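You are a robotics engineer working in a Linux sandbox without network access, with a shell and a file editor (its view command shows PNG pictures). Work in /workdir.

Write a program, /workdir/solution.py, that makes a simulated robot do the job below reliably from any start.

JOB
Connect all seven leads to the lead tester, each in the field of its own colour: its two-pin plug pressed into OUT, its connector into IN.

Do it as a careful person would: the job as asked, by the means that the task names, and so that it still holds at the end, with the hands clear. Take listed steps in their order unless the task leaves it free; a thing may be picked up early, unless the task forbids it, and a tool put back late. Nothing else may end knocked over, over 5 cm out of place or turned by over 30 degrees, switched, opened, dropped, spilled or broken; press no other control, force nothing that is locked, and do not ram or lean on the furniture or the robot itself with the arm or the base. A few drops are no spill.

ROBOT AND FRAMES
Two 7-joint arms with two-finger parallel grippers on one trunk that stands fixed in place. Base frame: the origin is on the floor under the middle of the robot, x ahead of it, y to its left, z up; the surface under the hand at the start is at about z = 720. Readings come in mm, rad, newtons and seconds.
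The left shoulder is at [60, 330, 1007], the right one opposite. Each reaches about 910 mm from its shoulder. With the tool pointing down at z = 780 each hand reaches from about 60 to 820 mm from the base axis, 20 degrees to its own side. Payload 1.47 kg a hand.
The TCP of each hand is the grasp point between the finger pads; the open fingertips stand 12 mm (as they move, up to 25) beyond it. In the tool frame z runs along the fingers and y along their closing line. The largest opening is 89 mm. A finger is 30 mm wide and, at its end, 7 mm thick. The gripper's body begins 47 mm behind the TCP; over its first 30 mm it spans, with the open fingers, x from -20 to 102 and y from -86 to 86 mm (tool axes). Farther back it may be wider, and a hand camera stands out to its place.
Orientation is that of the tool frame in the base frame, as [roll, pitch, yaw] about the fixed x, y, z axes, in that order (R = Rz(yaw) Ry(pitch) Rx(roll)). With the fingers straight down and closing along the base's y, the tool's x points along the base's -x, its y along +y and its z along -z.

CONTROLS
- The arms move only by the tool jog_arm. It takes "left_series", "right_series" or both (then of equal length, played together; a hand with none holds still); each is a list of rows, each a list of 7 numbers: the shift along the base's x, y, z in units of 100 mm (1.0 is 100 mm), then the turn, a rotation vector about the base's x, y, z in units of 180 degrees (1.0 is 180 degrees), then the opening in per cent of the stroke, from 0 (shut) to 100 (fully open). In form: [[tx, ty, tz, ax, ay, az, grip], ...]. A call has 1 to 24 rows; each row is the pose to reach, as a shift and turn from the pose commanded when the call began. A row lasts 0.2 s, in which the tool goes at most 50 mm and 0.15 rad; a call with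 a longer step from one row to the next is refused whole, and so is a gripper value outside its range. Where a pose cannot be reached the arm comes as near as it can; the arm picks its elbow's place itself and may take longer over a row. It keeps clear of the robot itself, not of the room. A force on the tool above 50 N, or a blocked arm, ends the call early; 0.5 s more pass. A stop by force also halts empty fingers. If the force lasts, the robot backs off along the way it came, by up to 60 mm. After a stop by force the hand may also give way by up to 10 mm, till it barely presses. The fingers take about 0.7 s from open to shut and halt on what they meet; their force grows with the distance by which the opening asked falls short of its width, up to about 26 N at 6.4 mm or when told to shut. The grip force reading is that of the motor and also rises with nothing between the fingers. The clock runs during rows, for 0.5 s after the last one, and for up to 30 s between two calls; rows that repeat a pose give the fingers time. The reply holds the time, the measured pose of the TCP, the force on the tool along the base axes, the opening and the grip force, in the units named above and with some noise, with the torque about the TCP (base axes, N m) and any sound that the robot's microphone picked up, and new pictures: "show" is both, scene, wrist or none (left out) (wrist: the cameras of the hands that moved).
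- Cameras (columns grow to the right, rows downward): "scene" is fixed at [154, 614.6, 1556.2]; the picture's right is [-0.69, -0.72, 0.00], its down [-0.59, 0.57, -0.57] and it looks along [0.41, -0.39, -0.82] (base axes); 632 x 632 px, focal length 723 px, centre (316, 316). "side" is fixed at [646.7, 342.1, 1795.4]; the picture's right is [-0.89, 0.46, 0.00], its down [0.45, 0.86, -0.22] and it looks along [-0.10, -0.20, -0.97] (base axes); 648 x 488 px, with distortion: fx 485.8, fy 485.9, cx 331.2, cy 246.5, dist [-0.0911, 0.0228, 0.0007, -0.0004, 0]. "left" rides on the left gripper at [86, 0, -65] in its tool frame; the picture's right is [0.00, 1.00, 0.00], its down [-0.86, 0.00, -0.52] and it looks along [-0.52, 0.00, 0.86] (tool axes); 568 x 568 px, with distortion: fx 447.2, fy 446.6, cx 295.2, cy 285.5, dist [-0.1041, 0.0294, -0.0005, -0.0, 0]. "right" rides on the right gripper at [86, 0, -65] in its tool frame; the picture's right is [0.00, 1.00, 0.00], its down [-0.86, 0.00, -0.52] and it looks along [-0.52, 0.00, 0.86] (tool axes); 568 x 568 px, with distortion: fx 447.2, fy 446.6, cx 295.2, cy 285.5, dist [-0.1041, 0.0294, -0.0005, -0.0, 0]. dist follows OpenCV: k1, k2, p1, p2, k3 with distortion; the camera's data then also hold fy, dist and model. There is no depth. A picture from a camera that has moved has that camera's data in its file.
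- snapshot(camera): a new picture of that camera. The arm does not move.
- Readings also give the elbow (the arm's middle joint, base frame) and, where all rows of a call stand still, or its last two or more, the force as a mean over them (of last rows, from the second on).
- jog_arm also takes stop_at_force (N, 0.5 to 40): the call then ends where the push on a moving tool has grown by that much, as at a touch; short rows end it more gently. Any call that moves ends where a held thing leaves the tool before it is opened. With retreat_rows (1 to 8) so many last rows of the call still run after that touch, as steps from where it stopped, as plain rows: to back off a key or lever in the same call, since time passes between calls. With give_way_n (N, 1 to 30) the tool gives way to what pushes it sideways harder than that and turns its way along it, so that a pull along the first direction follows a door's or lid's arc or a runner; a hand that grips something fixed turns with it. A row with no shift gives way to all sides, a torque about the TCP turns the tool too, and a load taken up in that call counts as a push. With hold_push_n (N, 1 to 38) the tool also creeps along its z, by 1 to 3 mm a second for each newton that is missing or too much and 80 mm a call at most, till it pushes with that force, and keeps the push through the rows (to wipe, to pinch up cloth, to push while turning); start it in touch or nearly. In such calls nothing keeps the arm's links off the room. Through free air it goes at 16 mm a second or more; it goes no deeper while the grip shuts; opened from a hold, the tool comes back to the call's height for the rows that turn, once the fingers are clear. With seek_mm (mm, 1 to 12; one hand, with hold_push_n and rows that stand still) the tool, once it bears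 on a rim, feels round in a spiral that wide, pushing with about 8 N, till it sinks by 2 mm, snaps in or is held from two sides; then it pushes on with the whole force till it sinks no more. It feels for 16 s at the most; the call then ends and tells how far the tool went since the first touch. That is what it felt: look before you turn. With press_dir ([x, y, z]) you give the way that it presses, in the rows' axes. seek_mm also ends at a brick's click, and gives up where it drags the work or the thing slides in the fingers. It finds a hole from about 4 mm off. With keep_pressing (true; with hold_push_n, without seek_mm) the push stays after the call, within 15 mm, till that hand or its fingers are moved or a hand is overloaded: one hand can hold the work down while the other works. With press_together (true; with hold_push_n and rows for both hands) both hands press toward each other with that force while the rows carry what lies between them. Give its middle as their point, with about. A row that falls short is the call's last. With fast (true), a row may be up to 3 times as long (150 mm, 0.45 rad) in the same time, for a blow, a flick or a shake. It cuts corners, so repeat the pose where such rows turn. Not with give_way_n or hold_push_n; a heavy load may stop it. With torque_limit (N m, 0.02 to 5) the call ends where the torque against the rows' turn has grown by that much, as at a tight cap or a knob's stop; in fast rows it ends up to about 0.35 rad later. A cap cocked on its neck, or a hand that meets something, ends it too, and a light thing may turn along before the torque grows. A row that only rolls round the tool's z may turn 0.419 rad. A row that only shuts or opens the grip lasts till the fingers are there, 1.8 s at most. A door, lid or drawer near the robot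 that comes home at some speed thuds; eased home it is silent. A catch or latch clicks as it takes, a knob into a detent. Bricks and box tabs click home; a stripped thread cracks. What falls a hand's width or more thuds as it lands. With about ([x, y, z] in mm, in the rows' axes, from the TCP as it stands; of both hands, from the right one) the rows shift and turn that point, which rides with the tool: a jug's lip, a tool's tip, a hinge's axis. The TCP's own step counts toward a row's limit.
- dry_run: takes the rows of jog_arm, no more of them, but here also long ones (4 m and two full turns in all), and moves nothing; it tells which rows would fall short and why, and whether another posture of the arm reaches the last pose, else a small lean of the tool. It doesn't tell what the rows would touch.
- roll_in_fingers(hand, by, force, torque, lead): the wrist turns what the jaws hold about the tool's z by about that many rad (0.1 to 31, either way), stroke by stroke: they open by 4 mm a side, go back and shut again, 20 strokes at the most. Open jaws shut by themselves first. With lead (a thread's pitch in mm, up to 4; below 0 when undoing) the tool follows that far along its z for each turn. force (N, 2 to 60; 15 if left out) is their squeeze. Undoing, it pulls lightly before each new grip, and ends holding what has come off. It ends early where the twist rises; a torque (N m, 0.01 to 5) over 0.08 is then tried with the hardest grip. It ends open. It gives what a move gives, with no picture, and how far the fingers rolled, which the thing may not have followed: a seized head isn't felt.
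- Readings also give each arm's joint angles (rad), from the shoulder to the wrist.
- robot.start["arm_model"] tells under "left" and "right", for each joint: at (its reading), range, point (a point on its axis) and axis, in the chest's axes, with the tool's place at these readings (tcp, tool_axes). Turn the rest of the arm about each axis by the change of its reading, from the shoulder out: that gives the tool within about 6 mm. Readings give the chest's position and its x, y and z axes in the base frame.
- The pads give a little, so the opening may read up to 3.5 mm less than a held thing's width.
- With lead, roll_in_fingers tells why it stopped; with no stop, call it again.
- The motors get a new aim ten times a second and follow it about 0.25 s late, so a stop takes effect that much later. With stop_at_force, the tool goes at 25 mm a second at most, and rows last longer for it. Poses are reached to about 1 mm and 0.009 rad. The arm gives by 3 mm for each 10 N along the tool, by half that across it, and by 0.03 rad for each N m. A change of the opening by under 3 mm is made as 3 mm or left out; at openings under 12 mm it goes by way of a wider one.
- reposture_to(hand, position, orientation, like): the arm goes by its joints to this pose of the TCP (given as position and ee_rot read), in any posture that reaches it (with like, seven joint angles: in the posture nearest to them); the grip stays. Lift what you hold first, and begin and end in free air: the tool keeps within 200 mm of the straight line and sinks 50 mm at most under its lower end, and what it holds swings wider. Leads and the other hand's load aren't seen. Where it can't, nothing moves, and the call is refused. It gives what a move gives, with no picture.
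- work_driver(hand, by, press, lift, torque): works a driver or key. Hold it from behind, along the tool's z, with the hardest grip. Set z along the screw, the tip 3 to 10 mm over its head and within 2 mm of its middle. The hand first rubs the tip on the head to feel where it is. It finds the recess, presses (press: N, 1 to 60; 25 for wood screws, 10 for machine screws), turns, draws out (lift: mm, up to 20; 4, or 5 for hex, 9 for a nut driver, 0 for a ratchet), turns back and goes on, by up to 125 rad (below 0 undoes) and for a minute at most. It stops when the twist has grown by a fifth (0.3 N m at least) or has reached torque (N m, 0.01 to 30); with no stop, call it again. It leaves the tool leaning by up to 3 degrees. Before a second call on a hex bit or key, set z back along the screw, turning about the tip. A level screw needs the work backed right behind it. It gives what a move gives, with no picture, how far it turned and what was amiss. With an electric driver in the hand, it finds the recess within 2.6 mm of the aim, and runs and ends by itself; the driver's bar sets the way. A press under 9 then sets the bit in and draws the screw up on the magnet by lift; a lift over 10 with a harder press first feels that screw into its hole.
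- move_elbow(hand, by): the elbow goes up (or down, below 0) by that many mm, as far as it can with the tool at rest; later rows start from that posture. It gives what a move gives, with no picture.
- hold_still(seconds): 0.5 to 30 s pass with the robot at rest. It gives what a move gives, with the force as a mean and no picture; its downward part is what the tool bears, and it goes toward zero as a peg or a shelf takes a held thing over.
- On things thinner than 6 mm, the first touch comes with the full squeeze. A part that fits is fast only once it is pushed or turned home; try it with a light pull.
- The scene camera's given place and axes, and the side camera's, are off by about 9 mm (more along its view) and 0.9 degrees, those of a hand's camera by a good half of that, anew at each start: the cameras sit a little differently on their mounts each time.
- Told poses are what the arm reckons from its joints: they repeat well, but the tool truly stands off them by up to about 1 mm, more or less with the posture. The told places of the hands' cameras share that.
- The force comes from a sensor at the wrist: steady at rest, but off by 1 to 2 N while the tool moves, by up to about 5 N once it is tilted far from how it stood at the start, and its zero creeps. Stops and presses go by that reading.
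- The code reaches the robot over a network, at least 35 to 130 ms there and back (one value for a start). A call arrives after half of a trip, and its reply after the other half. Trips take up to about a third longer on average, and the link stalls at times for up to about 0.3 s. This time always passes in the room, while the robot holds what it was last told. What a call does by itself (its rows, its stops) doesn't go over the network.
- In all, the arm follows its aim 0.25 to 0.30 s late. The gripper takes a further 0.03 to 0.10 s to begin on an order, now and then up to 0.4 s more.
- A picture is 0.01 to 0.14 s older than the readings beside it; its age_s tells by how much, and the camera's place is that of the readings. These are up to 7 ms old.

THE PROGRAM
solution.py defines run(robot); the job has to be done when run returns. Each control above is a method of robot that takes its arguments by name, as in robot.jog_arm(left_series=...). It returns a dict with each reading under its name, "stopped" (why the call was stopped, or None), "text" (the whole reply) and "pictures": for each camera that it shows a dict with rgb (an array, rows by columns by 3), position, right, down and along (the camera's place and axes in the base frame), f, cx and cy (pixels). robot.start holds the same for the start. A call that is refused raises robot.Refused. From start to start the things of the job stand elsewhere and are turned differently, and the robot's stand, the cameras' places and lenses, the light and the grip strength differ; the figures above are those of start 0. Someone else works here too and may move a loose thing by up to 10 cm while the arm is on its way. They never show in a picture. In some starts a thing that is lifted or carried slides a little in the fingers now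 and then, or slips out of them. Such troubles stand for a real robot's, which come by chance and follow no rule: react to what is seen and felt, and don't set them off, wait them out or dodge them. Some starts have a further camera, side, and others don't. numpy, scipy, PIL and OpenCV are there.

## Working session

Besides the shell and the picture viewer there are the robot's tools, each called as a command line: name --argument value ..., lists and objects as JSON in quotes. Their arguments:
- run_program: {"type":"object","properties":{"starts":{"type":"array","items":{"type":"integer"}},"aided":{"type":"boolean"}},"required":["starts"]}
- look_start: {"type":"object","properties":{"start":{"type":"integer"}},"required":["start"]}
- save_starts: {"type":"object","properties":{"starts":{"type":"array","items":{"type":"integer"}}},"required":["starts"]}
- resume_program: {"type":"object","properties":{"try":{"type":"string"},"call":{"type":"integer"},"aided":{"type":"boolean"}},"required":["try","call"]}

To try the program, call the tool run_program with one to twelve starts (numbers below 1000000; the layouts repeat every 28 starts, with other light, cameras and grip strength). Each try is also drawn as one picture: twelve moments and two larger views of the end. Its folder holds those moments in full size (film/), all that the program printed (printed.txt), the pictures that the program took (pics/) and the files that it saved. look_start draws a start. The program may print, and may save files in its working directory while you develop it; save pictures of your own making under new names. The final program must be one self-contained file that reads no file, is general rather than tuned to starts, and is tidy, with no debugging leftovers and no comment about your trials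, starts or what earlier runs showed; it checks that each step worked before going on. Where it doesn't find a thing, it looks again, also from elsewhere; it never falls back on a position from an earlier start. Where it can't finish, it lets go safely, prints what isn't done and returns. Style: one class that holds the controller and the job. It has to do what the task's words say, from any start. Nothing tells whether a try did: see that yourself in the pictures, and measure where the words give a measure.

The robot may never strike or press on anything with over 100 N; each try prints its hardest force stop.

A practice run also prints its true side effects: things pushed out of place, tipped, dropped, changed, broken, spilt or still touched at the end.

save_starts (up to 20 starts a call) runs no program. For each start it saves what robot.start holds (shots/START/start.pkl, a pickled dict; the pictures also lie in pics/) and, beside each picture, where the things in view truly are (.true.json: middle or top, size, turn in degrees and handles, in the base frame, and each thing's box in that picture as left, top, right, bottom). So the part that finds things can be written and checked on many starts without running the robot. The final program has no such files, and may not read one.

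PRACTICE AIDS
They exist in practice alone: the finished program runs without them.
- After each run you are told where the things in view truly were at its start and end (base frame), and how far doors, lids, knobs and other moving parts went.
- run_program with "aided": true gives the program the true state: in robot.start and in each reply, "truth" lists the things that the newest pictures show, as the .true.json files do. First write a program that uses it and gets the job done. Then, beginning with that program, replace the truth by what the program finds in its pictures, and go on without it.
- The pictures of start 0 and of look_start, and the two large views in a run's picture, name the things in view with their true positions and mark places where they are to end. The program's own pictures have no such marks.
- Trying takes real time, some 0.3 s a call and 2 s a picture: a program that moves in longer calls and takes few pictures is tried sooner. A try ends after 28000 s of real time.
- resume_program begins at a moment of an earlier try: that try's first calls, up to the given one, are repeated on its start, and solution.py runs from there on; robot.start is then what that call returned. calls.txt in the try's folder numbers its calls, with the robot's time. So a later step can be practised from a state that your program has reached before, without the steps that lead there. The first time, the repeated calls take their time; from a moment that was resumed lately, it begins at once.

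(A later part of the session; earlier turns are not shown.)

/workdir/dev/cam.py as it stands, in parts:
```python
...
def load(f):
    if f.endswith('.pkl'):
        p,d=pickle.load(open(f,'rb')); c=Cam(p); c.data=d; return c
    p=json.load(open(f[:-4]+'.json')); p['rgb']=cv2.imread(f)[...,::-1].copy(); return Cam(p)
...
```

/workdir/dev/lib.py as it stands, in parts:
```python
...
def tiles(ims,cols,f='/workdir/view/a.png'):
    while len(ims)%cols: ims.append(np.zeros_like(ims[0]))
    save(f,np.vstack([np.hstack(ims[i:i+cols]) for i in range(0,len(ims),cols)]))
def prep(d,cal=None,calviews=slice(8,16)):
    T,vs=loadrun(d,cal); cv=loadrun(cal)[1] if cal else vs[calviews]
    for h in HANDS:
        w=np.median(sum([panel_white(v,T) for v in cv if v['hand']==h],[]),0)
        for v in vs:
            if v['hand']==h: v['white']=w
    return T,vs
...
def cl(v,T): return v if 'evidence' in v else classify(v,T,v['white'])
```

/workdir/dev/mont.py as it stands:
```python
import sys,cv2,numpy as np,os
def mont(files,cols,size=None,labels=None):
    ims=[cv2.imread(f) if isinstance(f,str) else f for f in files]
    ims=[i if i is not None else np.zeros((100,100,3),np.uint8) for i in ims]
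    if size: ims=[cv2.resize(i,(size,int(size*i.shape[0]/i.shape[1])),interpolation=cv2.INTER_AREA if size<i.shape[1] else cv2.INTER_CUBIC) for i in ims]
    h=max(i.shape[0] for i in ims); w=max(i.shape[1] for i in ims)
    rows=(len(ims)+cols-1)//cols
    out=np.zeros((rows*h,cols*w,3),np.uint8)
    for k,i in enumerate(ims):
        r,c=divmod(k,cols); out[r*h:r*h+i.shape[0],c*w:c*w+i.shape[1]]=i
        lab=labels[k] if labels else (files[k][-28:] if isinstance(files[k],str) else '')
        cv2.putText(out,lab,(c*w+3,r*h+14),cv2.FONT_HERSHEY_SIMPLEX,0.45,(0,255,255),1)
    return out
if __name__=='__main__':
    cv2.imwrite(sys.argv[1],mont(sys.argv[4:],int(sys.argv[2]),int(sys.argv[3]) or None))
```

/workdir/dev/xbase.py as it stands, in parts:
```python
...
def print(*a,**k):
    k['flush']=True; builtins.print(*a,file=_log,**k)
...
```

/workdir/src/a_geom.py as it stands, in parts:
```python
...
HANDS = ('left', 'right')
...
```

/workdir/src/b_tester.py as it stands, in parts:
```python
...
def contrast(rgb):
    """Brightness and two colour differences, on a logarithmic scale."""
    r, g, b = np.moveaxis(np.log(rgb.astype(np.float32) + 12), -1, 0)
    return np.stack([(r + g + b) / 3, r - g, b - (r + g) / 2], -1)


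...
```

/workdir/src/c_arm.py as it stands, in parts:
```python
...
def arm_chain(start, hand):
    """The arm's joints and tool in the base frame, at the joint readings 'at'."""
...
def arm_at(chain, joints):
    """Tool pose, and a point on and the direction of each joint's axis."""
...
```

```bash
cd /workdir; cat src/e_see.py src/f_room.py
```

```text
# ---------------------------------------------------------------- seeing the leads
# Colours are taken relative to the bare table beside them: mean contrast() and the spread of its brightness.

TABLE_TINT = np.array([-0.45, -0.10, -0.01])
TINTS = {'grey': (-0.05, 0.10, 0.08, 0.20), 'green': (-0.45, -0.42, -0.08, 0.22), 'brown': (-0.55, 0.36, -0.22, 0.22),
         'blue': (-0.21, -0.25, 0.70, 0.22), 'white': (0.52, 0.08, 0.05, 0.16), 'red': (-0.37, 1.00, -0.46, 0.22),
         'black': (-0.85, 0.09, 0.08, 0.20), 'brass': (0.0, 0.24, -0.48, 0.35),
         'table': (0.0, 0.0, 0.0, 0.14), 'shadow': (-0.38, 0.0, 0.0, 0.22), 'sunlit': (0.35, 0.03, -0.07, 0.22),
         'casing': (-0.35, -0.16, 0.30, 0.30)}
DAYLIGHT = np.array([0.0, -0.022, 0.06])
# What a lead's plastic may pass for in a sheen or in shade, and how much that counts for it.
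KIN = {'black': {'grey': 0.4}, 'grey': {'white': 0.1, 'black': -0.2}, 'white': {'grey': 0.2}, 'green': {},
       'brown': {'red': 0.1, 'black': -0.2}, 'red': {'brown': 0.2}, 'blue': {}}


def panel_white(view, tester):
    """Samples of contrast() on the plain rim of the tester's top."""
    pixels = project(view['pose'], apply(tester, grid(-79, 28, -120, 120, 1)[::107, ::48]))
    return list(sample(contrast(view['rgb']), pixels)[open_sight(view, pixels)])


def cast_on_tester(view, tester):
    """For each pixel the depth at which it meets the tester (huge if it misses), and that point in its frame."""
    camera = (inverse(tester) @ view['pose']).astype(np.float32)
    rays = cv2.transform(RAYS, camera[:3, :3])
    rays[rays == 0] = 1e-9
    low, high = ((np.float32(corner) - camera[:3, 3]) / rays for corner in
                 ((TESTER_NEAR - 1, -TESTER_END - 1, -TESTER_HEIGHT), (TESTER_FAR + 1, TESTER_END + 1, 0)))
    enter, leave = np.minimum(low, high).max(-1), np.maximum(low, high).min(-1)
    depth = np.where((enter < leave) & (enter > 0), enter, np.float32(9999))
    return depth, camera[:3, 3] + rays * depth[..., None]


def table_shade(colours, bare, white):
    """The colour that the table has, or would have, at each pixel."""
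    small, bare = (cv2.resize(a, None, fx=0.125, fy=0.125, interpolation=cv2.INTER_AREA)
                   for a in (colours, bare.astype(np.float32)))
    shade = np.zeros_like(small) + (white + TABLE_TINT).astype(np.float32)
    for blur, spread in ((14, (0.5, 0.06, 0.1)), (7, (0.3, 0.04, 0.07)), (4, (0.18, 0.03, 0.05))):
        weight = (bare * np.exp(-0.5 * (((small - shade) / spread) ** 2).sum(-1))).astype(np.float32)[..., None]
        shade = ((cv2.GaussianBlur(small * weight, (0, 0), blur) + 0.01 * shade)
                 / (cv2.GaussianBlur(weight, (0, 0), blur)[..., None] + 0.01))
    return cv2.resize(shade, (SIZE, SIZE))


def unlikeness(tint, name):
    """Squared distance of each pixel's tint from a material's, in units of its spread."""
    *mean, spread = TINTS[name]
    hue = np.array([0, mean[1], mean[2]])
    cover = (np.diag([spread, 0.025, 0.03]) ** 2 + np.diag([0, 1, 1]) * (0.08 ** 2 * hue @ hue)
             + 0.05 * np.outer(hue, hue) + np.outer(DAYLIGHT, DAYLIGHT))
    whiten = np.linalg.cholesky(np.linalg.inv(cover)).T
    return cv2.transform(cv2.transform(tint, np.c_[whiten, -whiten @ mean]) ** 2, np.ones((1, 3)))


def classify(view, tester, white):
    """Adds to a view each pixel's material, how sure that is, and where the tester shows."""
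    smooth = cv2.GaussianBlur(view['rgb'].astype(np.float32), (0, 0), 0.9)
    colours = contrast(smooth)
    view['depth'], view['hit'] = cast_on_tester(view, tester)
    tint = colours - table_shade(colours, (view['blind'] == 0) & (view['depth'] > 9000), white)
    apart = {name: unlikeness(tint, name) for name in TINTS}
    apart['white'] -= np.clip((smooth[..., 1] - 205) / 3, 0, 8) * (tint[..., 0] > 0.15)
    table = np.stack([*apart.values(), np.full((SIZE, SIZE), 14, np.float32)])
    best, second = np.partition(table, 1, axis=0)[:2]
    view['evidence'] = {name: np.clip((np.where(apart[name] == best, second, best) - apart[name]) * 20, -100, 100)
                        .astype(np.int8) for name in (*FIELDS, 'brass')}
    view['bare'] = np.minimum(np.minimum(apart['table'], apart['shadow']), apart['sunlit']) == best
    return view


def sight(view, colour, known=()):
    """Two maps from -1 to 1 (0: can't tell): does a pixel show this lead's plastic, and does it show brass?

    Known parts, given as (kind, pose), are blanked out."""
    plastic, brass = (view['evidence'][name].astype(np.float32) / 100 for name in (colour, 'brass'))
    brass = np.maximum(brass, np.minimum(plastic, -0.01))
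    for name, worth in KIN[colour].items():
        plastic = np.where(view['evidence'][name] > -20, np.maximum(plastic, worth), plastic)
    own_field = np.abs(view['hit'][..., 1] - socket_place(colour, 'plug')[1]) < 24
    alike = (view['depth'] < 9000) & (view['hit'][..., 2] > -4) & (own_field | (colour in ('white', 'grey')))
    maps = np.stack([np.where(alike, np.minimum(plastic, 0.1), plastic), brass], -1)
    for kind, part in known:
        maps[cv2.dilate(covered(view, *part_blocks(kind, part)), np.ones((5, 5), np.uint8)) > 0] = -0.3
    maps[view['blind'] > 0] = 0
    return {'view': view, 'maps': maps, 'matrix': LENS @ inverse(view['pose'])[:3], 'eye': view['pose'][:3, 3]}


def sights_of(sights, place):
    """The sights that show a place, less the pixels in which the tester stands before it."""
    out = []
    for s in sights:
        u, v, depth = s['matrix'] @ np.append(place, 1)
        if depth > 40 and -15 < min(u, v) / depth and max(u, v) / depth < SIZE + 15:
            out.append(dict(s, maps=s['maps'] * (s['view']['depth'] > depth - 25)[..., None], scale=FOCUS / depth))
    return out


def softened(sights, blur):
    return [dict(s, maps=cv2.GaussianBlur(s['maps'], (0, 0), blur * s['scale'])) for s in sights]


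def look_up(maps, homogeneous):
    depth = np.maximum(homogeneous[..., 2, :], 1.0)
    return cv2.remap(maps, homogeneous[..., 0, :] / depth, homogeneous[..., 1, :] / depth, cv2.INTER_LINEAR)


def pose_scores(sights, skin, poses):
    """The evidence (mm2) within the part's outline, summed over the sights, for each of many poses."""
    points, areas, brass = skin
    corners = np.vstack([points.T, np.ones(len(points))]).astype(np.float32)
    facets = np.vstack([areas.T, -(points * areas).sum(1)]).astype(np.float32)
    total = np.zeros(len(poses))
    for s in sights:
        eye = np.einsum('nji,nj->ni', poses[:, :3, :3], s['eye'] - poses[:, :3, 3])
        shown = np.maximum(np.c_[eye, np.ones(len(eye))].astype(np.float32) @ facets, 0)
        values = look_up(s['maps'], ((s['matrix'] @ poses).astype(np.float32).reshape(-1, 4) @ corners)
                         .reshape(len(poses), 3, -1))
        total += (shown * np.where(brass, 1.5 * values[..., 1], values[..., 0])).sum(1) / np.linalg.norm(eye, axis=1)
    lowest = (poses[:, 2].astype(np.float32) @ corners).min(1)
    return total - 8.0 * len(sights) * np.maximum(TABLE - 1 - lowest, 0) ** 2


def many_moves(sixes):
    out = np.tile(np.eye(4), (len(sixes), 1, 1))
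    out[:, :3, :3], out[:, :3, 3] = Rotation.from_rotvec(sixes[:, 3:]).as_matrix(), sixes[:, :3]
    return out


def climb(sights, skin, part, spread, rounds, count, stiffness=0.0):
    """Score and pose of the best fit near a pose, by a random search that narrows; spread is in the part's frame."""
    random = np.random.default_rng(0)
    mean, shape = np.zeros(6), np.eye(6)
    for _ in range(rounds):
        half = random.standard_normal((count // 2, 6)) @ np.linalg.cholesky(shape).T
        tries = mean + np.vstack([half, -half])
        scores = pose_scores(sights, skin, part @ many_moves(tries * spread)) - stiffness * (tries ** 2).sum(1)
        best = tries[np.argsort(-scores)[:count // 6]]
        shape = 0.3 * shape + 0.7 * (best - mean).T @ (best - mean) / len(best) + 1e-6 * np.eye(6)
        mean = best.mean(0)
    part = part @ small_move(mean * spread)
    return pose_scores(sights, skin, part[None])[0], part


def likeness(sights, kind, part):
    """How well a pose explains the pictures: up to 1, high where the outline is filled and stands free."""
    sums, counts = np.zeros(3), np.zeros(3)
    blocks = list(zip(part_blocks(kind, part), PIECES[kind]))
    for s in sights:
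        body, pins = (covered(s['view'], *(block for block, piece in blocks if piece[3] == made_of)) > 0
                      for made_of in ('plastic', 'brass'))
        away = cv2.distanceTransform((~(body | pins)).astype(np.uint8), cv2.DIST_L2, 3)
        ring = (away > 1.5 * s['scale']) & (away < 5 * s['scale'])
        for k, values in enumerate((s['maps'][body, 0], -s['maps'][ring, 0], s['maps'][pins & ~body, 1])):
            sums[k] += values.sum()
            counts[k] += np.count_nonzero(values)
    fill, free, pins = sums / (counts + 30)
    return min(fill, fill / 2 + free - 0.5) + (0.4 * min(pins - 0.3, 0) if kind == 'plug' else 0)


def lumps(sights, places, count):
    """Those of the places at which the sights show a lump of the lead's colour."""
    votes, seen = np.zeros(len(places)), np.zeros(len(places))
    corners = np.pad(np.vstack([places.T, np.ones(len(places))]), ((0, 0), (0, -len(places) % 1000)), mode='edge')
    for s in sights:
        known = (s['maps'][..., 0] != 0).astype(np.float32)
        scale = FOCUS / max(1.2 * (s['eye'][2] - TABLE), 180)
        inner, outer = (cv2.GaussianBlur(s['maps'][..., 0] + known, (0, 0), 5.5 * scale),
                        cv2.blur(s['maps'][..., 0] + known, (int(90 * scale),) * 2))
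        at = (s['matrix'] @ corners).astype(np.float32)
        lump, known, depth = look_up(np.stack([inner - outer, known, s['view']['depth']], -1),
                                     at.reshape(3, -1, 1000).swapaxes(0, 1)).reshape(-1, 3)[:len(places)].T
        known = known * (depth > at[2, :len(places)] - 5)
        votes += lump * known
        seen += known
    votes, found = votes / (seen + 0.7), []
    while len(found) < count and votes.max() > 0.15:
        found.append(places[np.argmax(votes)])
        votes[np.linalg.norm(places - found[-1], axis=1) < 24] = 0
    return found


def fit_part(sights, kind, place, lying):
    """The best pose of a part near a place: lying flat on the table, or turned in any way."""
    sights = sights_of(sights, place)
    freedom = np.array([1, 1, 0, 0, 0, 1]) if lying else np.ones(6)
    sixes = np.c_[np.random.default_rng(0).normal(0, 3, (1200, 3)), Rotation.random(1200, random_state=0).as_rotvec()]
    if lying:
        place, sixes[:, 5] = np.append(place[:2], TABLE + LYING[kind]), np.linspace(0, 2 * np.pi, len(sixes))
    seeds = pose(place) @ many_moves(sixes[::4 if lying else 1] * freedom) @ pose(X * 4)
    soft = softened(sights, 2.0)
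    seeds = list(seeds[np.argsort(-pose_scores(soft, SKINS[kind][0], seeds))[:3 if lying else 9]])
    seeds += [part @ pose(-8 * X, turn(Z * np.pi)) for part in seeds[:2]]
    fits = [climb(soft, SKINS[kind][0], part, freedom * (3, 3, 3, 0.4, 0.2, 0.2), 5, 60) for part in seeds]
    sharp = softened(sights, 0.8)
    fits = [climb(sharp, SKINS[kind][1], part, freedom * (1, 1, 1, 0.15, 0.06, 0.06), 5 if lying else 9, 72)
            for _, part in sorted(fits, key=lambda fit: -fit[0])[:2 if lying else 3]]
    score, part = max(fits, key=lambda fit: fit[0])
    return {'pose': part, 'score': score, 'lying': lying, 'likeness': likeness(sights, kind, part)}


# ---------------------------------------------------------------- the room
# An obstacle is a block: (pose of its middle, half sizes).

def block(frame, x0, x1, y0, y1, z0, z1):
    low, high = np.array([(x0, y0, z0), (x1, y1, z1)], float)
    return frame @ pose((low + high) / 2), (high - low) / 2


def packed(blocks):
    return np.array([inverse(frame)[:3] for frame, _ in blocks]), np.array([half for _, half in blocks])


def clearance(balls, obstacles):
    """The least distance between balls and packed blocks; below 0 where they cut."""
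    frames, halves = obstacles
    beyond = np.abs(frames[:, :, :3] @ balls[:, :3].T + frames[:, :, 3:]) - halves[..., None]
    return (np.sqrt((np.maximum(beyond, 0) ** 2).sum(1)) + np.minimum(beyond.max(1), 0) - balls[:, 3]).min()


def walls(left):
    """The table, the wall on its left, the shelf over its far side and the robot's trunk."""
    return [block(np.eye(4), *sides) for sides in (
        (180, 1500, -1500, 1500, 0, TABLE), (-500, 1500, left, 1500, 0, 2500),
        (700, 1500, -1500, 1500, 1340, 2500), (-200, 130, -230, 230, 0, 1500))]


def map_table(views, tester, parts, step=5.0):
    """The table's near edge, its left edge, and blocks round the other things that stand on it."""
    plane = grid(100, 1150, -800, 900, step) + Z * TABLE
    bare, seen = np.zeros((2,) + plane.shape[:2], bool)
    for view in views:
        pixels = project(view['pose'], plane)
        shown = open_sight(view, pixels) & (sample(view['depth'], pixels) > 9000)
        bare |= shown & (sample(view['bare'].astype(np.uint8), pixels) > 0)
        seen |= shown
    _, pieces, stats, _ = cv2.connectedComponentsWithStats(cv2.erode(bare.astype(np.uint8), np.ones((3, 3))), connectivity=4)
    x, y = plane[pieces == 1 + np.argmax(stats[1:, 4])][:, :2].T
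    near, far, left = np.percentile(x, 0.2), np.percentile(x, 99.8), np.percentile(y[x > 350], 99.7)
    other = seen & ~bare & (plane[..., 0] > near + 20) & (plane[..., 0] < far - 20) & (plane[..., 1] < left - 20)
    local = apply(inverse(tester), plane)
    other &= (np.abs(local[..., 0] + 24) > 90) | (np.abs(local[..., 1]) > TESTER_END + 30)
    for part in parts:
        other &= np.linalg.norm(plane - part[:3, 3], axis=-1) > 45
    other = cv2.morphologyEx(other.astype(np.uint8), cv2.MORPH_OPEN, np.ones((4, 4)))
    things = []
    for outline in cv2.findContours(other, cv2.RETR_EXTERNAL, cv2.CHAIN_APPROX_SIMPLE)[0]:
        points = plane[outline[:, 0, 1], outline[:, 0, 0], :2].astype(np.float32)
        middle, sides, degrees = cv2.minAreaRect(points)
        a, b = np.array(sides) / 2 + 8
        things.append(block(flat_pose(*middle, TABLE, np.radians(degrees)), -a, a, -b, b, 0, min(20 + 1.4 * min(a, b), 220)))
    return near, left, things
```

```bash
cd /workdir; cat dev/lib.py dev/xbase.py dev/mk.sh dev/last.sh; cat dev/e8.py
```

```text
import pickle,glob,sys,os,json
for f in sorted(glob.glob('/workdir/src/[a-m]*.py')): exec(compile(open(f).read(),f,'exec'))
sys.path.insert(0,'/workdir/dev')
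from mont import mont
CAMT=pose([86,0,-65],np.array([[0,1,0],[-0.8572,0,-0.515],[-0.515,0,0.8572]]).T)
def startview(s,h):
    d=pickle.load(open(f'/workdir/shots/{s}/start.pkl','rb'))
    return make_view(d['pictures'][h],h,pose(d[h+'_position'],Rotation.from_euler('xyz',d[h+'_ee_rot']).as_matrix()),d[h+'_finger_gap'],np.eye(4))
def convert(v,m):
    if 'dist' not in v: return mounted(v,m)
    t=v['told']; p={'rgb':v['rgb'],'position':t[:3,3],'right':t[:3,0],'down':t[:3,1],'along':t[:3,2],'f':v['f'][0],'fy':v['f'][1],'cx':v['c'][0],'cy':v['c'][1],'dist':v['dist']}
    w=make_view(p,v['hand'],v['tool'],v['gap'],m); w['truth']=v.get('truth'); w['name']=v['name']; return w
def save(f,rgb): cv2.imwrite(f,np.ascontiguousarray(rgb[...,::-1]))
np.set_printoptions(precision=2,suppress=True,linewidth=200)
def loadrun(d,cal=None):
    T,m=pickle.load(open((cal or d)+'/cal.pkl','rb')); vs=[]
    for f in sorted(glob.glob(d+'/v*.pkl')):
        v=pickle.load(open(f,'rb')); v['name']=os.path.basename(f)[:-4]
        if v['hand'] in HANDS: vs.append(convert(v,m[v['hand']]))
    return T,vs
def truthpose(v,colour,kind):
    tr={t['name']:t for t in v['truth']}
    t=tr.get(f'{colour} lead {kind}')
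    if t is None: return None
    a=np.radians(t['yaw']+90); d=np.array([np.cos(a),np.sin(a),0])
    if d@(np.array(t['centre'])-tr[colour+' lead']['centre'])<0: a+=np.pi
    return flat_pose(t['centre'][0],t['centre'][1],720+LYING[kind],a)
def partmask(v,T,kind,k=1,org=(0,0),shape=None):
    m=np.zeros(shape or (640*k,640*k),np.uint8)
    for sec,sq,off,mat in PIECES[kind]:
        for a,b in zip(sec[:-1],sec[1:]):
            an=np.linspace(0,2*np.pi,33); r=np.stack([np.cos(an),np.sin(an)],1); r/=np.linalg.norm(r,sq,axis=1,keepdims=True)
            p=np.vstack([np.c_[np.full(33,s[0]),r[:,0]*s[1]+off,r[:,1]*s[2]] for s in (a,b)])
            px=(project(v['pose'],apply(T,p))-org+0.5)*k-0.5
            cv2.fillConvexPoly(m,cv2.convexHull(np.round(px).astype(np.int32)),2 if mat=='brass' else 1)
    return m
def crop(v,T,kind,size=300,img=None,half=45,line=True):
    c=project(v['pose'],T[:3,3]); r=int(half*447/np.linalg.norm(T[:3,3]-v['pose'][:3,3])); k=4
    org=np.round(c-r); src=v['rgb'] if img is None else img
    im=cv2.warpAffine(src,np.array([[k,0,-org[0]*k+(k-1)/2],[0,k,-org[1]*k+(k-1)/2]]),(2*r*k,2*r*k),flags=cv2.INTER_CUBIC)
    if img is None: im=(255*(im/255.)**0.75).astype(np.uint8)
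    if line:
        m=partmask(v,T,kind,k,org,im.shape[:2]); cs,_=cv2.findContours((m>0).astype(np.uint8),cv2.RETR_LIST,cv2.CHAIN_APPROX_NONE)
        cv2.drawContours(im,cs,-1,(255,255,0),max(1,int(2*r*k/size*0.8)))
    return cv2.resize(im,(size,size),interpolation=cv2.INTER_AREA)
def tiles(ims,cols,f='/workdir/view/a.png'):
    while len(ims)%cols: ims.append(np.zeros_like(ims[0]))
    save(f,np.vstack([np.hstack(ims[i:i+cols]) for i in range(0,len(ims),cols)]))
def prep(d,cal=None,calviews=slice(8,16)):
    T,vs=loadrun(d,cal); cv=loadrun(cal)[1] if cal else vs[calviews]
    for h in HANDS:
        w=np.median(sum([panel_white(v,T) for v in cv if v['hand']==h],[]),0)
        for v in vs:
            if v['hand']==h: v['white']=w
    return T,vs
PAL={'grey':(150,150,150),'green':(0,200,0),'brown':(140,70,20),'blue':(40,80,255),'white':(255,255,255),'red':(255,0,0),'black':(0,0,0)}
def labels(v,T):
    out=np.zeros(v['rgb'].shape,np.float32)+(70,100,90)
    for c in FIELDS:
        e=sight(cl(v,T),c)['maps']; a=np.clip(e[...,:1]*0.5+0.5,0,1)*(e[...,:1]!=0); out=out*(1-a)+a*PAL[c]
    a=np.clip(e[...,1:],0,1); out=out*(1-a)+a*(255,220,0)
    return out.astype(np.uint8)
def perr(P,Q):
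    D=inverse(Q)@P
    if D[2,2]<0: D=D@pose(axes=turn(X*np.pi))
    return np.r_[D[:3,3],np.degrees(turn_vector(D))]

def cl(v,T): return v if 'evidence' in v else classify(v,T,v['white'])

import time,pickle,builtins
_log=open('log.txt','w')
def print(*a,**k):
    k['flush']=True; builtins.print(*a,file=_log,**k)
def facing(heading,lean=0.0):
    """Tool axes: camera side toward heading (rad), fingers leaning that way by lean (rad)."""
    return turn(Z*(heading-np.pi))@DOWN@turn(Y*lean)
def grip_pose(lean,along,depth,gap):
    """tool pose in the part's frame (x: toward its tip, z: upper face); finger's low corner at (along, depth)"""
    z=X*np.sin(lean)-Z*np.cos(lean); x=X*np.cos(lean)+Z*np.sin(lean)
    return pose(along*X+depth*Z+15*x-tip_length(gap)*z,np.c_[x,np.cross(z,x),z])
rad=np.radians
class XB:
    def __init__(s,robot):
        s.robot=robot; s.now=robot.start; s.mount={h:np.eye(4) for h in HANDS}; s.n=0
        s.opening={h:s.now[h+'_finger_gap'] for h in HANDS}; s.t0=time.time()
    def tool(s,h): return pose(s.now[h+'_position'],Rotation.from_euler('xyz',s.now[h+'_ee_rot']).as_matrix())
    def move(s,h,*targets,gap=None,step=45,swing=0.14,rest=0,**kw):
        if gap is not None: s.opening[h]=gap
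        at=s.tool(h); path=[]
        for T in targets:
            d,a=distance(T,at); n=int(max(1,np.ceil(max(d/step,a/swing)))); w=turn_vector(T@inverse(at))
            path+=[pose(at[:3,3]+(T[:3,3]-at[:3,3])*k/n,turn(w*k/n)@at[:3,:3]) for k in range(1,n+1)]; at=T
        path=(path or [at]); path+=path[-1:]*rest
        while path:
            o=s.tool(h); rows=[]
            for T in path[:24]:
                w=turn_vector(T@inverse(o))
                if np.linalg.norm(w)>2.9: break
                rows.append([*((T[:3,3]-o[:3,3])/100),*(w/np.pi),min(100,s.opening[h]/0.889)])
            path=path[len(rows):]; t=time.time()
            s.now=s.robot.jog_arm(**{h+'_series':np.array(rows).tolist()},**kw); r=s.now
            M=s.tool(h)
            print(f"{h} n={len(rows)} t={r['time_s']} real={time.time()-t:.1f} p={M[:3,3]} err={np.round(M[:3,3]-at[:3,3],1)} {np.round(turn_vector(M@inverse(at)),3)} F={r.get(h+'_mean force',r[h+'_ft_force'])} gap={r[h+'_finger_gap']} q={np.round(r[h+'_joint angles'],2)} {r['stopped'] or ''} {r.get('sound','')}",flush=True)
            if r['stopped']: break
        return s.now
    def look(s,h,tag=''):
        r=s.robot.snapshot(camera=h); s.n+=1; s.snapped=r
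        v=make_view(r['pictures'][h],s.mount.get(h,np.eye(4))); v['hand']=h
        if h in HANDS:
            v['gap']=s.now[h+'_finger_gap']; v['tool']=s.tool(h); v['fingers']=finger_mask(v)
        v['truth']=r.get('truth')
        pickle.dump(v,open(f'v{s.n:03d}_{h}_{tag}.pkl','wb'))
        return v
    def aim(s,h,point,heading,dip,far):
        """tool pose whose camera looks at point (seen ~12 deg above the axis) from far mm; lean=dip"""
        R=facing(heading,dip); d=R@np.array([-np.sin(rad(25)),0,np.cos(rad(25))])
        d=R@np.array([-np.sin(rad(20)),0,np.cos(rad(20))])
        return pose(np.array(point)-d*far-R@np.array([86,0,-65]),R)
    def park(s,h):
        k=1 if h=='left' else -1
        s.move(h,pose([330,k*380,1030],DOWN))
    def calib(s):
        vs=[]
        for h,k in(('left',1),('right',-1)):
            s.move(h,pose([400,k*140+50,1090],DOWN),gap=89); vs.append(s.look(h,'survey')); s.park(h)
        T,sc=find_tester(vs); print('tester',T[:3,3],np.degrees(yaw_of(T)),sc)
        sight=[]
        for h,k in(('left',1),('right',-1)):
            c=apply(T,[-28,k*70,0])
            for hd,lean,far in((0,0,260),(0,-35,200),(0,20,190),(60,25,200),(100,50,190)):
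                s.move(h,s.aim(h,c,np.pi+k*rad(hd),rad(lean),far)); v=s.look(h,'cal')
                r=track_tester(v,T,14.)
                if r is None: print('none'); continue
                print(len(r[1]),r[0][:3,3]); sight.append((v,r[1],r[2]))
            s.move(h,shifted(s.tool(h),Z*80)); s.park(h)
        T,s.mount=calibrate(sight,T); s.tester=T
        print('cal',T[:3,3],np.degrees(yaw_of(T)),{h:(m[:3,3],turn_vector(m)) for h,m in s.mount.items()})
        for v,i,p in sight:
            v['pose']=v['told']@s.mount[v['hand']]; r=track_tester(v,T,3.); print(v['hand'],len(r[1]),np.round((inverse(T)@r[0])[:3,3],2),np.round(turn_vector(inverse(T)@r[0]),4))
        pickle.dump((T,s.mount),open('cal.pkl','wb'))

    def truth(s,name):
        for t in s.snapped['truth']:
            if t['name']==name: return t
def upright(tester,colour,kind,height):
    """part frame standing over its socket, its middle height mm over the top; upper face toward the robot"""
    return tester@pose(socket_place(colour,kind)+Z*height,np.c_[-Z,-Y,-X])
def flatpart(t,toward):
    a=rad(t['yaw']+90); d=np.array([np.cos(a),np.sin(a),0])
    if d@toward<0: a+=np.pi
    return flat_pose(t['centre'][0],t['centre'][1],727.3,a)
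def xpick(b,h,P,G,gap):
    b.move(h,shifted(P@G,Z*120),gap=gap); b.look(h,'pre'); b.move(h,shifted(P@G,Z*20)); b.move(h,P@G,stop_at_force=8); b.move(h,gap=0); b.look(h,'grip')
def xinsert(b,h,U,name,home):
    b.move(h,U(home+22)); b.move(h,U(home+20)); b.look(h,'hover')
    b.move(h,U(home+5),step=2,stop_at_force=5); b.look(h,'touch'); print(b.truth(name))
    for k in range(2):
        r=b.move(h,rest=10,hold_push_n=25,press_dir=[0,0,-1]); b.look(h,'push'); print(b.truth(name)); print([l for l in r['text'].split('\n') if not l.startswith(('left','right','chest'))])
    b.move(h,gap=38); T=b.tool(h)
    b.move(h,shifted(T,-T[:3,2]*70),step=15); b.look(h,'back')
cat src/[a-m]*.py dev/xbase.py $1 > solution.py
d=$(ls -dt runs/* | head -1); echo $d; cut -c1-${W:-230} $d/log.txt | grep -v "${X:-xxxx}" | tail -${N:-100}; python3 dev/vw.py $d "$@"
def raw(b,h,rows,**kw):
    t=time.time(); r=b.now=b.robot.jog_arm(**{h+'_series':[[x/100,y/100,z/100,0,0,0,b.opening[h]/0.889] for x,y,z in rows]},**kw)
    print('raw',rows[-1],len(rows),f'real={time.time()-t:.1f}',r[h+'_position'],r[h+'_ee_rot'],r[h+'_ft_force'],r[h+'_finger_gap'],[l for l in r['text'].split('\n') if not l.startswith(('left','right','chest'))])
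    return r
def run(robot):
    b=XB(robot); b.tester,b.mount=pickle.load(open('/workdir/runs/005_start0/cal.pkl','rb')); h='right'
    b.move('left',pose([430,520,960],facing(rad(270),rad(-5))))
    P=flat_pose(449,-100,727.5,rad(91)); G=grip_pose(rad(60),-8,-6,28)
    xpick(b,h,P,G,45)
    U=lambda ht,du=0,dv=0: b.tester@pose([du,dv,0])@inverse(b.tester)@upright(b.tester,'green','plug',ht)@G
    b.move(h,shifted(P@G,Z*100),shifted(P@G,[-80,-60,120]),step=25)
    b.move(h,U(70,-100,-80),U(50,0,0),step=20); b.look('side')
    for du,dv in ((0,0),(2.5,0),(0,2),(-2.5,-1.5),(-3.5,0.5),(1.5,-2)):
        print('---',du,dv)
        b.move(h,U(34,du,dv)); b.move(h,U(30,du,dv)); b.look(h,'hover'); print(b.truth('white lead plug'))
        raw(b,h,[(0,0,0)]*2,hold_push_n=10,press_dir=[0,0,-1],seek_mm=4); b.look(h,'seek'); print(b.truth('white lead plug'))
        raw(b,h,[(0,0,0)])
        raw(b,h,[(0,0,8),(0,0,16),(0,0,24),(0,0,32)]); b.look(h,'up'); print(b.truth('white lead plug'))
```

View /workdir/start0/pics/000_side.png

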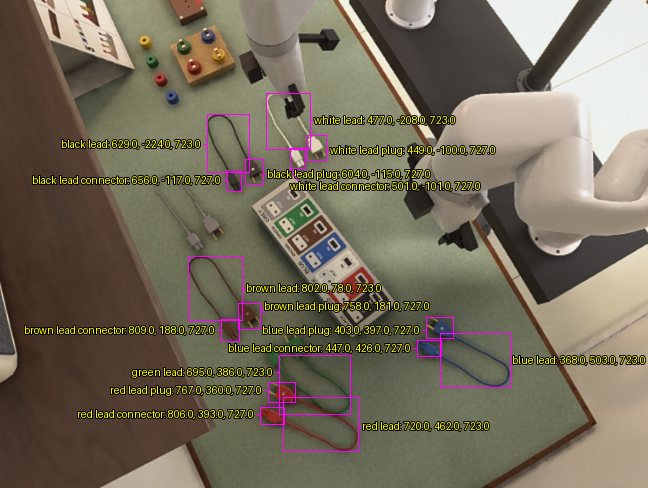

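View /workdir/start0/pics/000_scene.png

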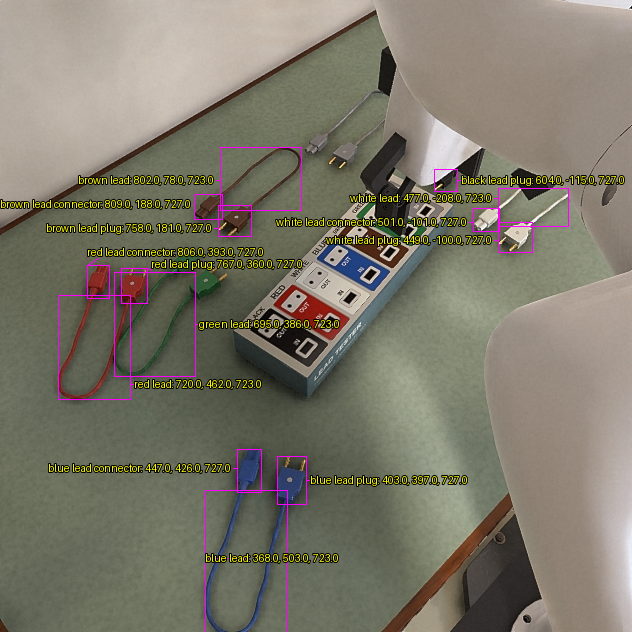

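```bash
cd /workdir; cat dev/p5.py dev/p6.py dev/q2.py dev/vw.py; ls runs; ls shots/0 shots/0/pics; cat dev/overview.py; ls view
```

```text
import sys; sys.path.insert(0,'dev')
from lib import *
import time
for s in map(int,sys.argv[1].split(',')):
    T,vs=prep(f'runs/008_start{s}'); ims=[]
    plane=grid(280,950,-420,640,4).reshape(-1,3)+Z*728
    for c in FIELDS:
        t=time.time(); known=[]
        for k in PIECES:
            S=[sight(cl(v,T),c,known) for v in vs[:8]]
            fits=sorted((fit_part(S,k,p,True) for p in lumps(S,plane,4)),key=lambda f:-f['likeness'])
            f=fits[0]; known.append((k,f['pose'])); Q=truthpose(vs[0],c,k)
            print(s,c,k,np.array([x['likeness'] for x in fits]),f['pose'][:2,3],'' if Q is None else perr(f['pose'],Q)[[0,1,5]],round(time.time()-t,1))
import sys; sys.path.insert(0,'dev')
from lib import *
import time
for s in map(int,sys.argv[1].split(',')):
    T,vs=prep(f'runs/008_start{s}')
    for i,c in ((16,'blue'),(20,'red'),(22,'white'),(24,'black')):
        known=[]
        for k in PIECES:
            t=time.time(); Q=truthpose(vs[i],c,k)
            S=[sight(cl(v,T),c,known) for v in vs[i:i+2]]
            vox=(grid(-40,40,-40,40,4)[...,None,:]+Z*np.arange(0,60,4)[:,None]).reshape(-1,3)+Q[:3,3]+(2,1,0)
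            p=min(lumps(S,vox,4),key=lambda p:np.linalg.norm(p-Q[:3,3]))
            f=fit_part(S,k,p,True); g=fit_part(S,k,p,False); known.append((k,f['pose']))
            print(s,c,k,(p-Q[:3,3]).round(),f"{f['likeness']:.2f} {f['score']:.0f}",perr(f['pose'],Q)[[0,1,5]].round(1),f"{g['likeness']:.2f} {g['score']:.0f}",perr(g['pose'],f['pose']).round(1),round(time.time()-t,1))
import sys; sys.path.insert(0,'dev')
from lib import *
ims=[]
for s in (5,8,11,13,26,27):
    T,vs=prep(f'runs/008_start{s}'); vs=[cl(v,T) for v in vs[:8]]
    parts=[truthpose(vs[0],c,k) for c in ('black','red','white','blue','brown') for k in PIECES]
    near,left,things=map_table(vs,T,parts); print(s,near,left,[(f[:2,3].round(),(2*h).round()) for f,h in things])
    plane=grid(100,1150,-800,900,2.2)+Z*TABLE; im=np.zeros(plane.shape,np.uint8); best=np.full(plane.shape[:2],1e9)
    for v in vs:
        px=project(v['pose'],plane); d=np.linalg.norm(plane-v['pose'][:3,3],axis=-1); ok=open_sight(v,px)&(d<best); im[ok]=sample(v['rgb'],px)[ok]; best[ok]=d[ok]
    to=lambda p:np.round((p[...,[1,0]]-(-800,100))/2.2).astype(np.int32)
    for f,h in things: cv2.polylines(im,[to(apply(f,np.array([(1,1,0),(1,-1,0),(-1,-1,0),(-1,1,0)])*h))],True,(255,0,0))
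    cv2.polylines(im,[to(np.array([(near,-800),(near,left),(1150,left)]))],False,(255,255,0))
    ims.append(im[::-1,::-1])
tiles(ims,2)
import sys; sys.path.insert(0,'/workdir/dev')
from lib import *
d=sys.argv[1]; cols=int(sys.argv[2]); size=int(sys.argv[3])
fs=sorted(glob.glob(d+'/v*.pkl'))
if len(sys.argv)>4:
    sel=[]
    for a in sys.argv[4:]:
        if a[0].isdigit():
            lo,hi=(a.split('-')+[a])[:2]; sel+=[f for f in fs if int(lo)<=int(os.path.basename(f)[1:].split('_')[0])<=int(hi)]
        else: sel+=[f for f in fs if a in os.path.basename(f)]
    fs=sel
cv2.imwrite('/workdir/view/a.png',mont([pickle.load(open(f,'rb'))['rgb'][...,::-1].copy() for f in fs],cols,size,[os.path.basename(f)[:-4] for f in fs]))
003_start0
004_start0
005_start0
005_start4
006_start0
007_start0
008_start11
008_start13
008_start26
008_start27
008_start5
008_start8
009_start0
010_start0
shots/0:
pics
start.pkl

shots/0/pics:
000_left.json
000_left.png
000_left.true.json
000_right.json
000_right.png
000_right.true.json
000_scene.json
000_scene.png
000_scene.true.json
000_side.json
000_side.png
000_side.true.json
import json,pickle,glob,numpy as np,cv2
for s in range(28):
    d=pickle.load(open(f'shots/{s}/start.pkl','rb'))
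    T={}
    for f in glob.glob(f'shots/{s}/pics/*.true.json'):
        for t in json.load(open(f))['things']: T[t['name']]=t
    print('==',s,[c for c in ('scene','side','left','right') if c in d],d['left_position'],d['right_position'], d['chest position'], d['left_ee_rot'],d['right_ee_rot'])
    for n,t in sorted(T.items()):
        if 'plug' in n or 'connector' in n: print('   ',n,t['centre'],t['yaw'],t['size'],t.get('tilt'))
        elif not n.endswith('lead'): print('   ',t)
a.png
b.png
over.txt
```

```bash
cd /workdir; cat > dev/k1.py <<'E'
import sys; sys.path.insert(0,'dev')
from lib import *
d=pickle.load(open('shots/0/start.pkl','rb'))
print([k for k in d])
for h in HANDS:
    c=arm_chain(d,h); print(h,c['range'].T)
    for q in ((0,0,0,0,0,0,0),(-0.1,-0.55,0,2.15,0,1.45,-2.5),(0.3,-0.7,0,2.3,0,1.45,-2.5),(0.0,-0.8,0,2.3,0,1.5,-2.0),(0.2,-0.9,0,2.3,0,1.6,-2.0)):
        q=np.array(q,float)
        if h=='left': q=q*[-1,1,-1,1,-1,1,-1]*1.0
        T,p,a=arm_at(c,q); print(q,T[:3,3],'x',T[:3,0],'z',T[:3,2],'\n    ',p[[0,2,3,4,5,6]].round().tolist())
for s in range(28):
    d=pickle.load(open(f'shots/{s}/start.pkl','rb')); print(s,d['left_joint angles'],d['right_joint angles'],d['left_position'],d['right_position'],d['chest position'])
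E
python3 dev/k1.py | cut -c1-220 | head -40
```

```text
['stopped', 'text', 'time_s', 'left_position', 'left_ee_rot', 'left_ft_force', 'left_wrist_torque', 'left_finger_gap', 'left_finger_force', 'left_joint angles', 'left_elbow', 'right_position', 'right_ee_rot', 'right_ft_f
left [[-3.05 -2.02 -3.05 -0.05 -3.05 -1.66 -3.05]
 [ 3.05  2.06  3.05  3.16  3.05  3.11  3.05]]
[-0.  0. -0.  0. -0.  0. -0.] [ -41.06  330.26 1889.28] x [-1. -0.  0.] z [0. 0. 1.] 
     [[60.0, 330.0, 1007.0], [60.0, 330.0, 1300.0], [112.0, 330.0, 1300.0], [35.0, 330.0, 1642.0], [35.0, 330.0, 1642.0], [-41.0, 330.0, 1739.0]]
[ 0.1  -0.55 -0.    2.15 -0.    1.45  2.5 ] [ 392.62  296.83 1112.76] x [-0.73  0.67 -0.07] z [ 0.09 -0.01 -1.  ] 
     [[60.0, 330.0, 1007.0], [-93.0, 345.0, 1257.0], [-48.0, 341.0, 1284.0], [295.0, 307.0, 1352.0], [295.0, 307.0, 1352.0], [379.0, 298.0, 1262.0]]
[-0.3  -0.7  -0.    2.3  -0.    1.45  2.5 ] [ 340.89  417.15 1093.45] x [-0.94  0.34 -0.07] z [ 0.09  0.03 -1.  ] 
     [[60.0, 330.0, 1007.0], [-120.0, 274.0, 1231.0], [-82.0, 286.0, 1265.0], [247.0, 388.0, 1332.0], [247.0, 388.0, 1332.0], [328.0, 413.0, 1243.0]]
[-0.  -0.8 -0.   2.3 -0.   1.5  2. ] [ 332.41  330.24 1116.6 ] x [-0.41  0.91 -0.06] z [ 0.14  0.   -0.99] 
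     [[60.0, 330.0, 1007.0], [-150.0, 330.0, 1211.0], [-114.0, 330.0, 1249.0], [222.0, 330.0, 1350.0], [222.0, 330.0, 1350.0], [311.0, 330.0, 1265.0]]
[-0.2 -0.9 -0.   2.3 -0.   1.6  2. ] [ 292.57  377.4  1131.12] x [-0.58  0.81 -0.06] z [ 0.14  0.03 -0.99] 
     [[60.0, 330.0, 1007.0], [-165.0, 284.0, 1189.0], [-133.0, 291.0, 1230.0], [185.0, 355.0, 1365.0], [185.0, 355.0, 1365.0], [272.0, 373.0, 1279.0]]
right [[-3.05 -2.02 -3.05 -0.05 -3.05 -1.66 -3.05]
 [ 3.05  2.06  3.05  3.16  3.05  3.11  3.05]]
[0. 0. 0. 0. 0. 0. 0.] [ -40.78 -329.91 1889.19] x [-1. -0.  0.] z [ 0. -0.  1.] 
     [[60.0, -330.0, 1007.0], [60.0, -330.0, 1300.0], [113.0, -330.0, 1300.0], [35.0, -330.0, 1642.0], [35.0, -330.0, 1642.0], [-41.0, -330.0, 1739.0]]
[-0.1  -0.55  0.    2.15  0.    1.45 -2.5 ] [ 392.93 -363.13 1112.77] x [-0.73  0.67 -0.07] z [ 0.09 -0.01 -1.  ] 
     [[60.0, -330.0, 1007.0], [-92.0, -315.0, 1257.0], [-48.0, -319.0, 1284.0], [295.0, -353.0, 1352.0], [295.0, -353.0, 1352.0], [379.0, -362.0, 1262.0]]
[ 0.3  -0.7   0.    2.3   0.    1.45 -2.5 ] [ 341.2  -242.8  1093.47] x [-0.94  0.34 -0.07] z [ 0.09  0.03 -1.  ] 
     [[60.0, -330.0, 1007.0], [-120.0, -386.0, 1231.0], [-82.0, -374.0, 1265.0], [247.0, -272.0, 1332.0], [247.0, -272.0, 1332.0], [328.0, -247.0, 1243.0]]
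[ 0.  -0.8  0.   2.3  0.   1.5 -2. ] [ 332.72 -329.74 1116.62] x [-0.41  0.91 -0.06] z [ 0.14  0.   -0.99] 
     [[60.0, -330.0, 1007.0], [-150.0, -330.0, 1211.0], [-113.0, -330.0, 1249.0], [223.0, -330.0, 1350.0], [223.0, -330.0, 1350.0], [312.0, -330.0, 1265.0]]
[ 0.2 -0.9  0.   2.3  0.   1.6 -2. ] [ 292.87 -282.58 1131.14] x [-0.58  0.81 -0.06] z [ 0.14  0.03 -0.99] 
     [[60.0, -330.0, 1007.0], [-165.0, -376.0, 1189.0], [-133.0, -369.0, 1230.0], [185.0, -304.0, 1365.0], [185.0, -304.0, 1365.0], [272.0, -287.0, 1279.0]]
0 [1.147, -0.515, -0.634, 2.065, -0.297, 1.506, -2.545] [0.103, 0.072, 0.379, 1.81, -0.028, 1.267, -2.651] [406.5, 221.8, 1088.4] [504.1, -105.5, 1019.3] [-0.0, 0.1, 1006.9]
1 [1.286, -0.56, -1.044, 2.154, -0.494, 1.323, -2.693] [0.81, -0.279, -0.15, 1.99, -0.042, 1.426, -2.47] [465.1, 320.1, 1005.3] [380.3, -94.9, 1084.1] [-0.0, -0.0, 1006.9]
2 [1.218, -0.436, -0.716, 2.182, -0.295, 1.309, -2.512] [0.637, -0.108, -0.129, 2.082, -0.016, 1.166, -2.627] [420.7, 192.6, 1025.9] [447.9, -117.2, 993.4] [-0.1, 0.2, 1006.9]
3 [0.651, -0.374, -0.262, 2.073, -0.096, 1.431, -2.721] [1.607, -0.553, -1.101, 2.131, -0.501, 1.314, -2.44] [412.4, 210.2, 1079.8] [457.3, -211.5, 1001.9] [-0.0, 0.1, 1007.1]
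4 [0.682, -0.248, -0.248, 2.168, -0.065, 1.216, -2.674] [1.347, -0.641, -0.778, 2.152, -0.436, 1.487, -2.423] [431.7, 168.6, 1010.4] [404.1, -226.0, 1058.7] [-0.1, -0.0, 1007.0]
5 [1.382, -0.546, -0.976, 2.243, -0.468, 1.262, -2.506] [0.632, -0.124, -0.119, 1.977, -0.014, 1.288, -2.627] [440.6, 239.8, 987.5] [447.2, -116.1, 1035.7] [0.1, -0.1, 1007.0]
6 [1.944, -0.873, -1.428, 1.735, -0.86, 1.571, -2.546] [1.487, -0.422, -0.883, 2.039, -0.33, 1.389, -2.431] [568.9, 331.0, 1005.8] [433.0, -164.1, 1052.1] [0.0, -0.0, 1007.1]
7 [1.269, -0.391, -0.92, 2.051, -0.316, 1.347, -2.681] [0.461, -0.072, -0.138, 2.049, -0.01, 1.162, -2.812] [468.1, 253.6, 1039.2] [490.2, -187.5, 991.5] [-0.0, 0.1, 1007.1]
8 [0.698, -0.216, -0.234, 2.07, -0.052, 1.283, -2.656] [1.381, -0.572, -0.775, 2.035, -0.389, 1.538, -2.435] [436.8, 152.8, 1034.5] [412.0, -211.5, 1087.8] [-0.0, 0.2, 1007.0]
9 [1.208, -0.663, -0.712, 2.239, -0.417, 1.447, -2.478] [0.728, -0.129, -0.229, 2.101, -0.031, 1.164, -2.627] [393.3, 244.4, 1043.8] [445.8, -124.8, 993.4] [0.0, 0.1, 1007.2]
10 [1.258, -0.288, -0.726, 2.079, -0.197, 1.288, -2.532] [1.447, -0.387, -0.873, 2.082, -0.302, 1.328, -2.454] [437.2, 153.1, 1029.4] [434.0, -160.7, 1033.4] [0.1, -0.1, 1007.0]
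11 [-0.805, -0.637, 0.072, 2.527, 0.045, 1.25, 2.381] [1.365, -0.635, -0.81, 2.203, -0.45, 1.422, -2.41] [281.3, 523.5, 992.6] [406.7, -220.0, 1036.6] [0.0, -0.0, 1006.9]
12 [1.909, -0.833, -1.412, 1.696, -0.82, 1.602, -2.601] [1.436, -0.52, -0.855, 2.119, -0.393, 1.395, -2.416] [565.6, 347.2, 1027.5] [422.8, -189.8, 1042.4] [0.0, -0.2, 1007.1]
13 [0.635, -0.456, -0.293, 2.243, -0.131, 1.342, -2.742] [1.772, -0.642, -1.229, 2.03, -0.611, 1.396, -2.402] [398.4, 234.8, 1041.9] [483.5, -225.1, 1007.9] [-0.1, 0.0, 1007.0]
14 [0.649, -0.412, -0.284, 2.196, -0.115, 1.347, -2.726] [0.834, -0.333, -0.192, 2.075, -0.063, 1.396, -2.478] [405.9, 221.4, 1047.1] [374.9, -112.9, 1070.2] [-0.1, -0.0, 1007.0]
```

```bash
cd /workdir; cat > dev/q3.py <<'E'
import sys; sys.path.insert(0,'dev')
from lib import *
ims=[]
for s in (11,27,5):
    T,vs=prep(f'runs/008_start{s}'); vs=[cl(v,T) for v in vs[:2]]
    for v in vs:
        c=contrast(cv2.GaussianBlur(v['rgb'].astype(np.float32),(0,0),3))-v['white']
        g=np.clip(128+c[...,1]*800,0,255).astype(np.uint8)
        ims+=[cv2.resize(v['rgb'],(300,300)),cv2.resize(np.dstack([g,g,np.where(v['bare'],255,0).astype(np.uint8)]),(300,300))]
tiles(ims,4)
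E
python3 dev/q3.py
```

```text
(no output)
```

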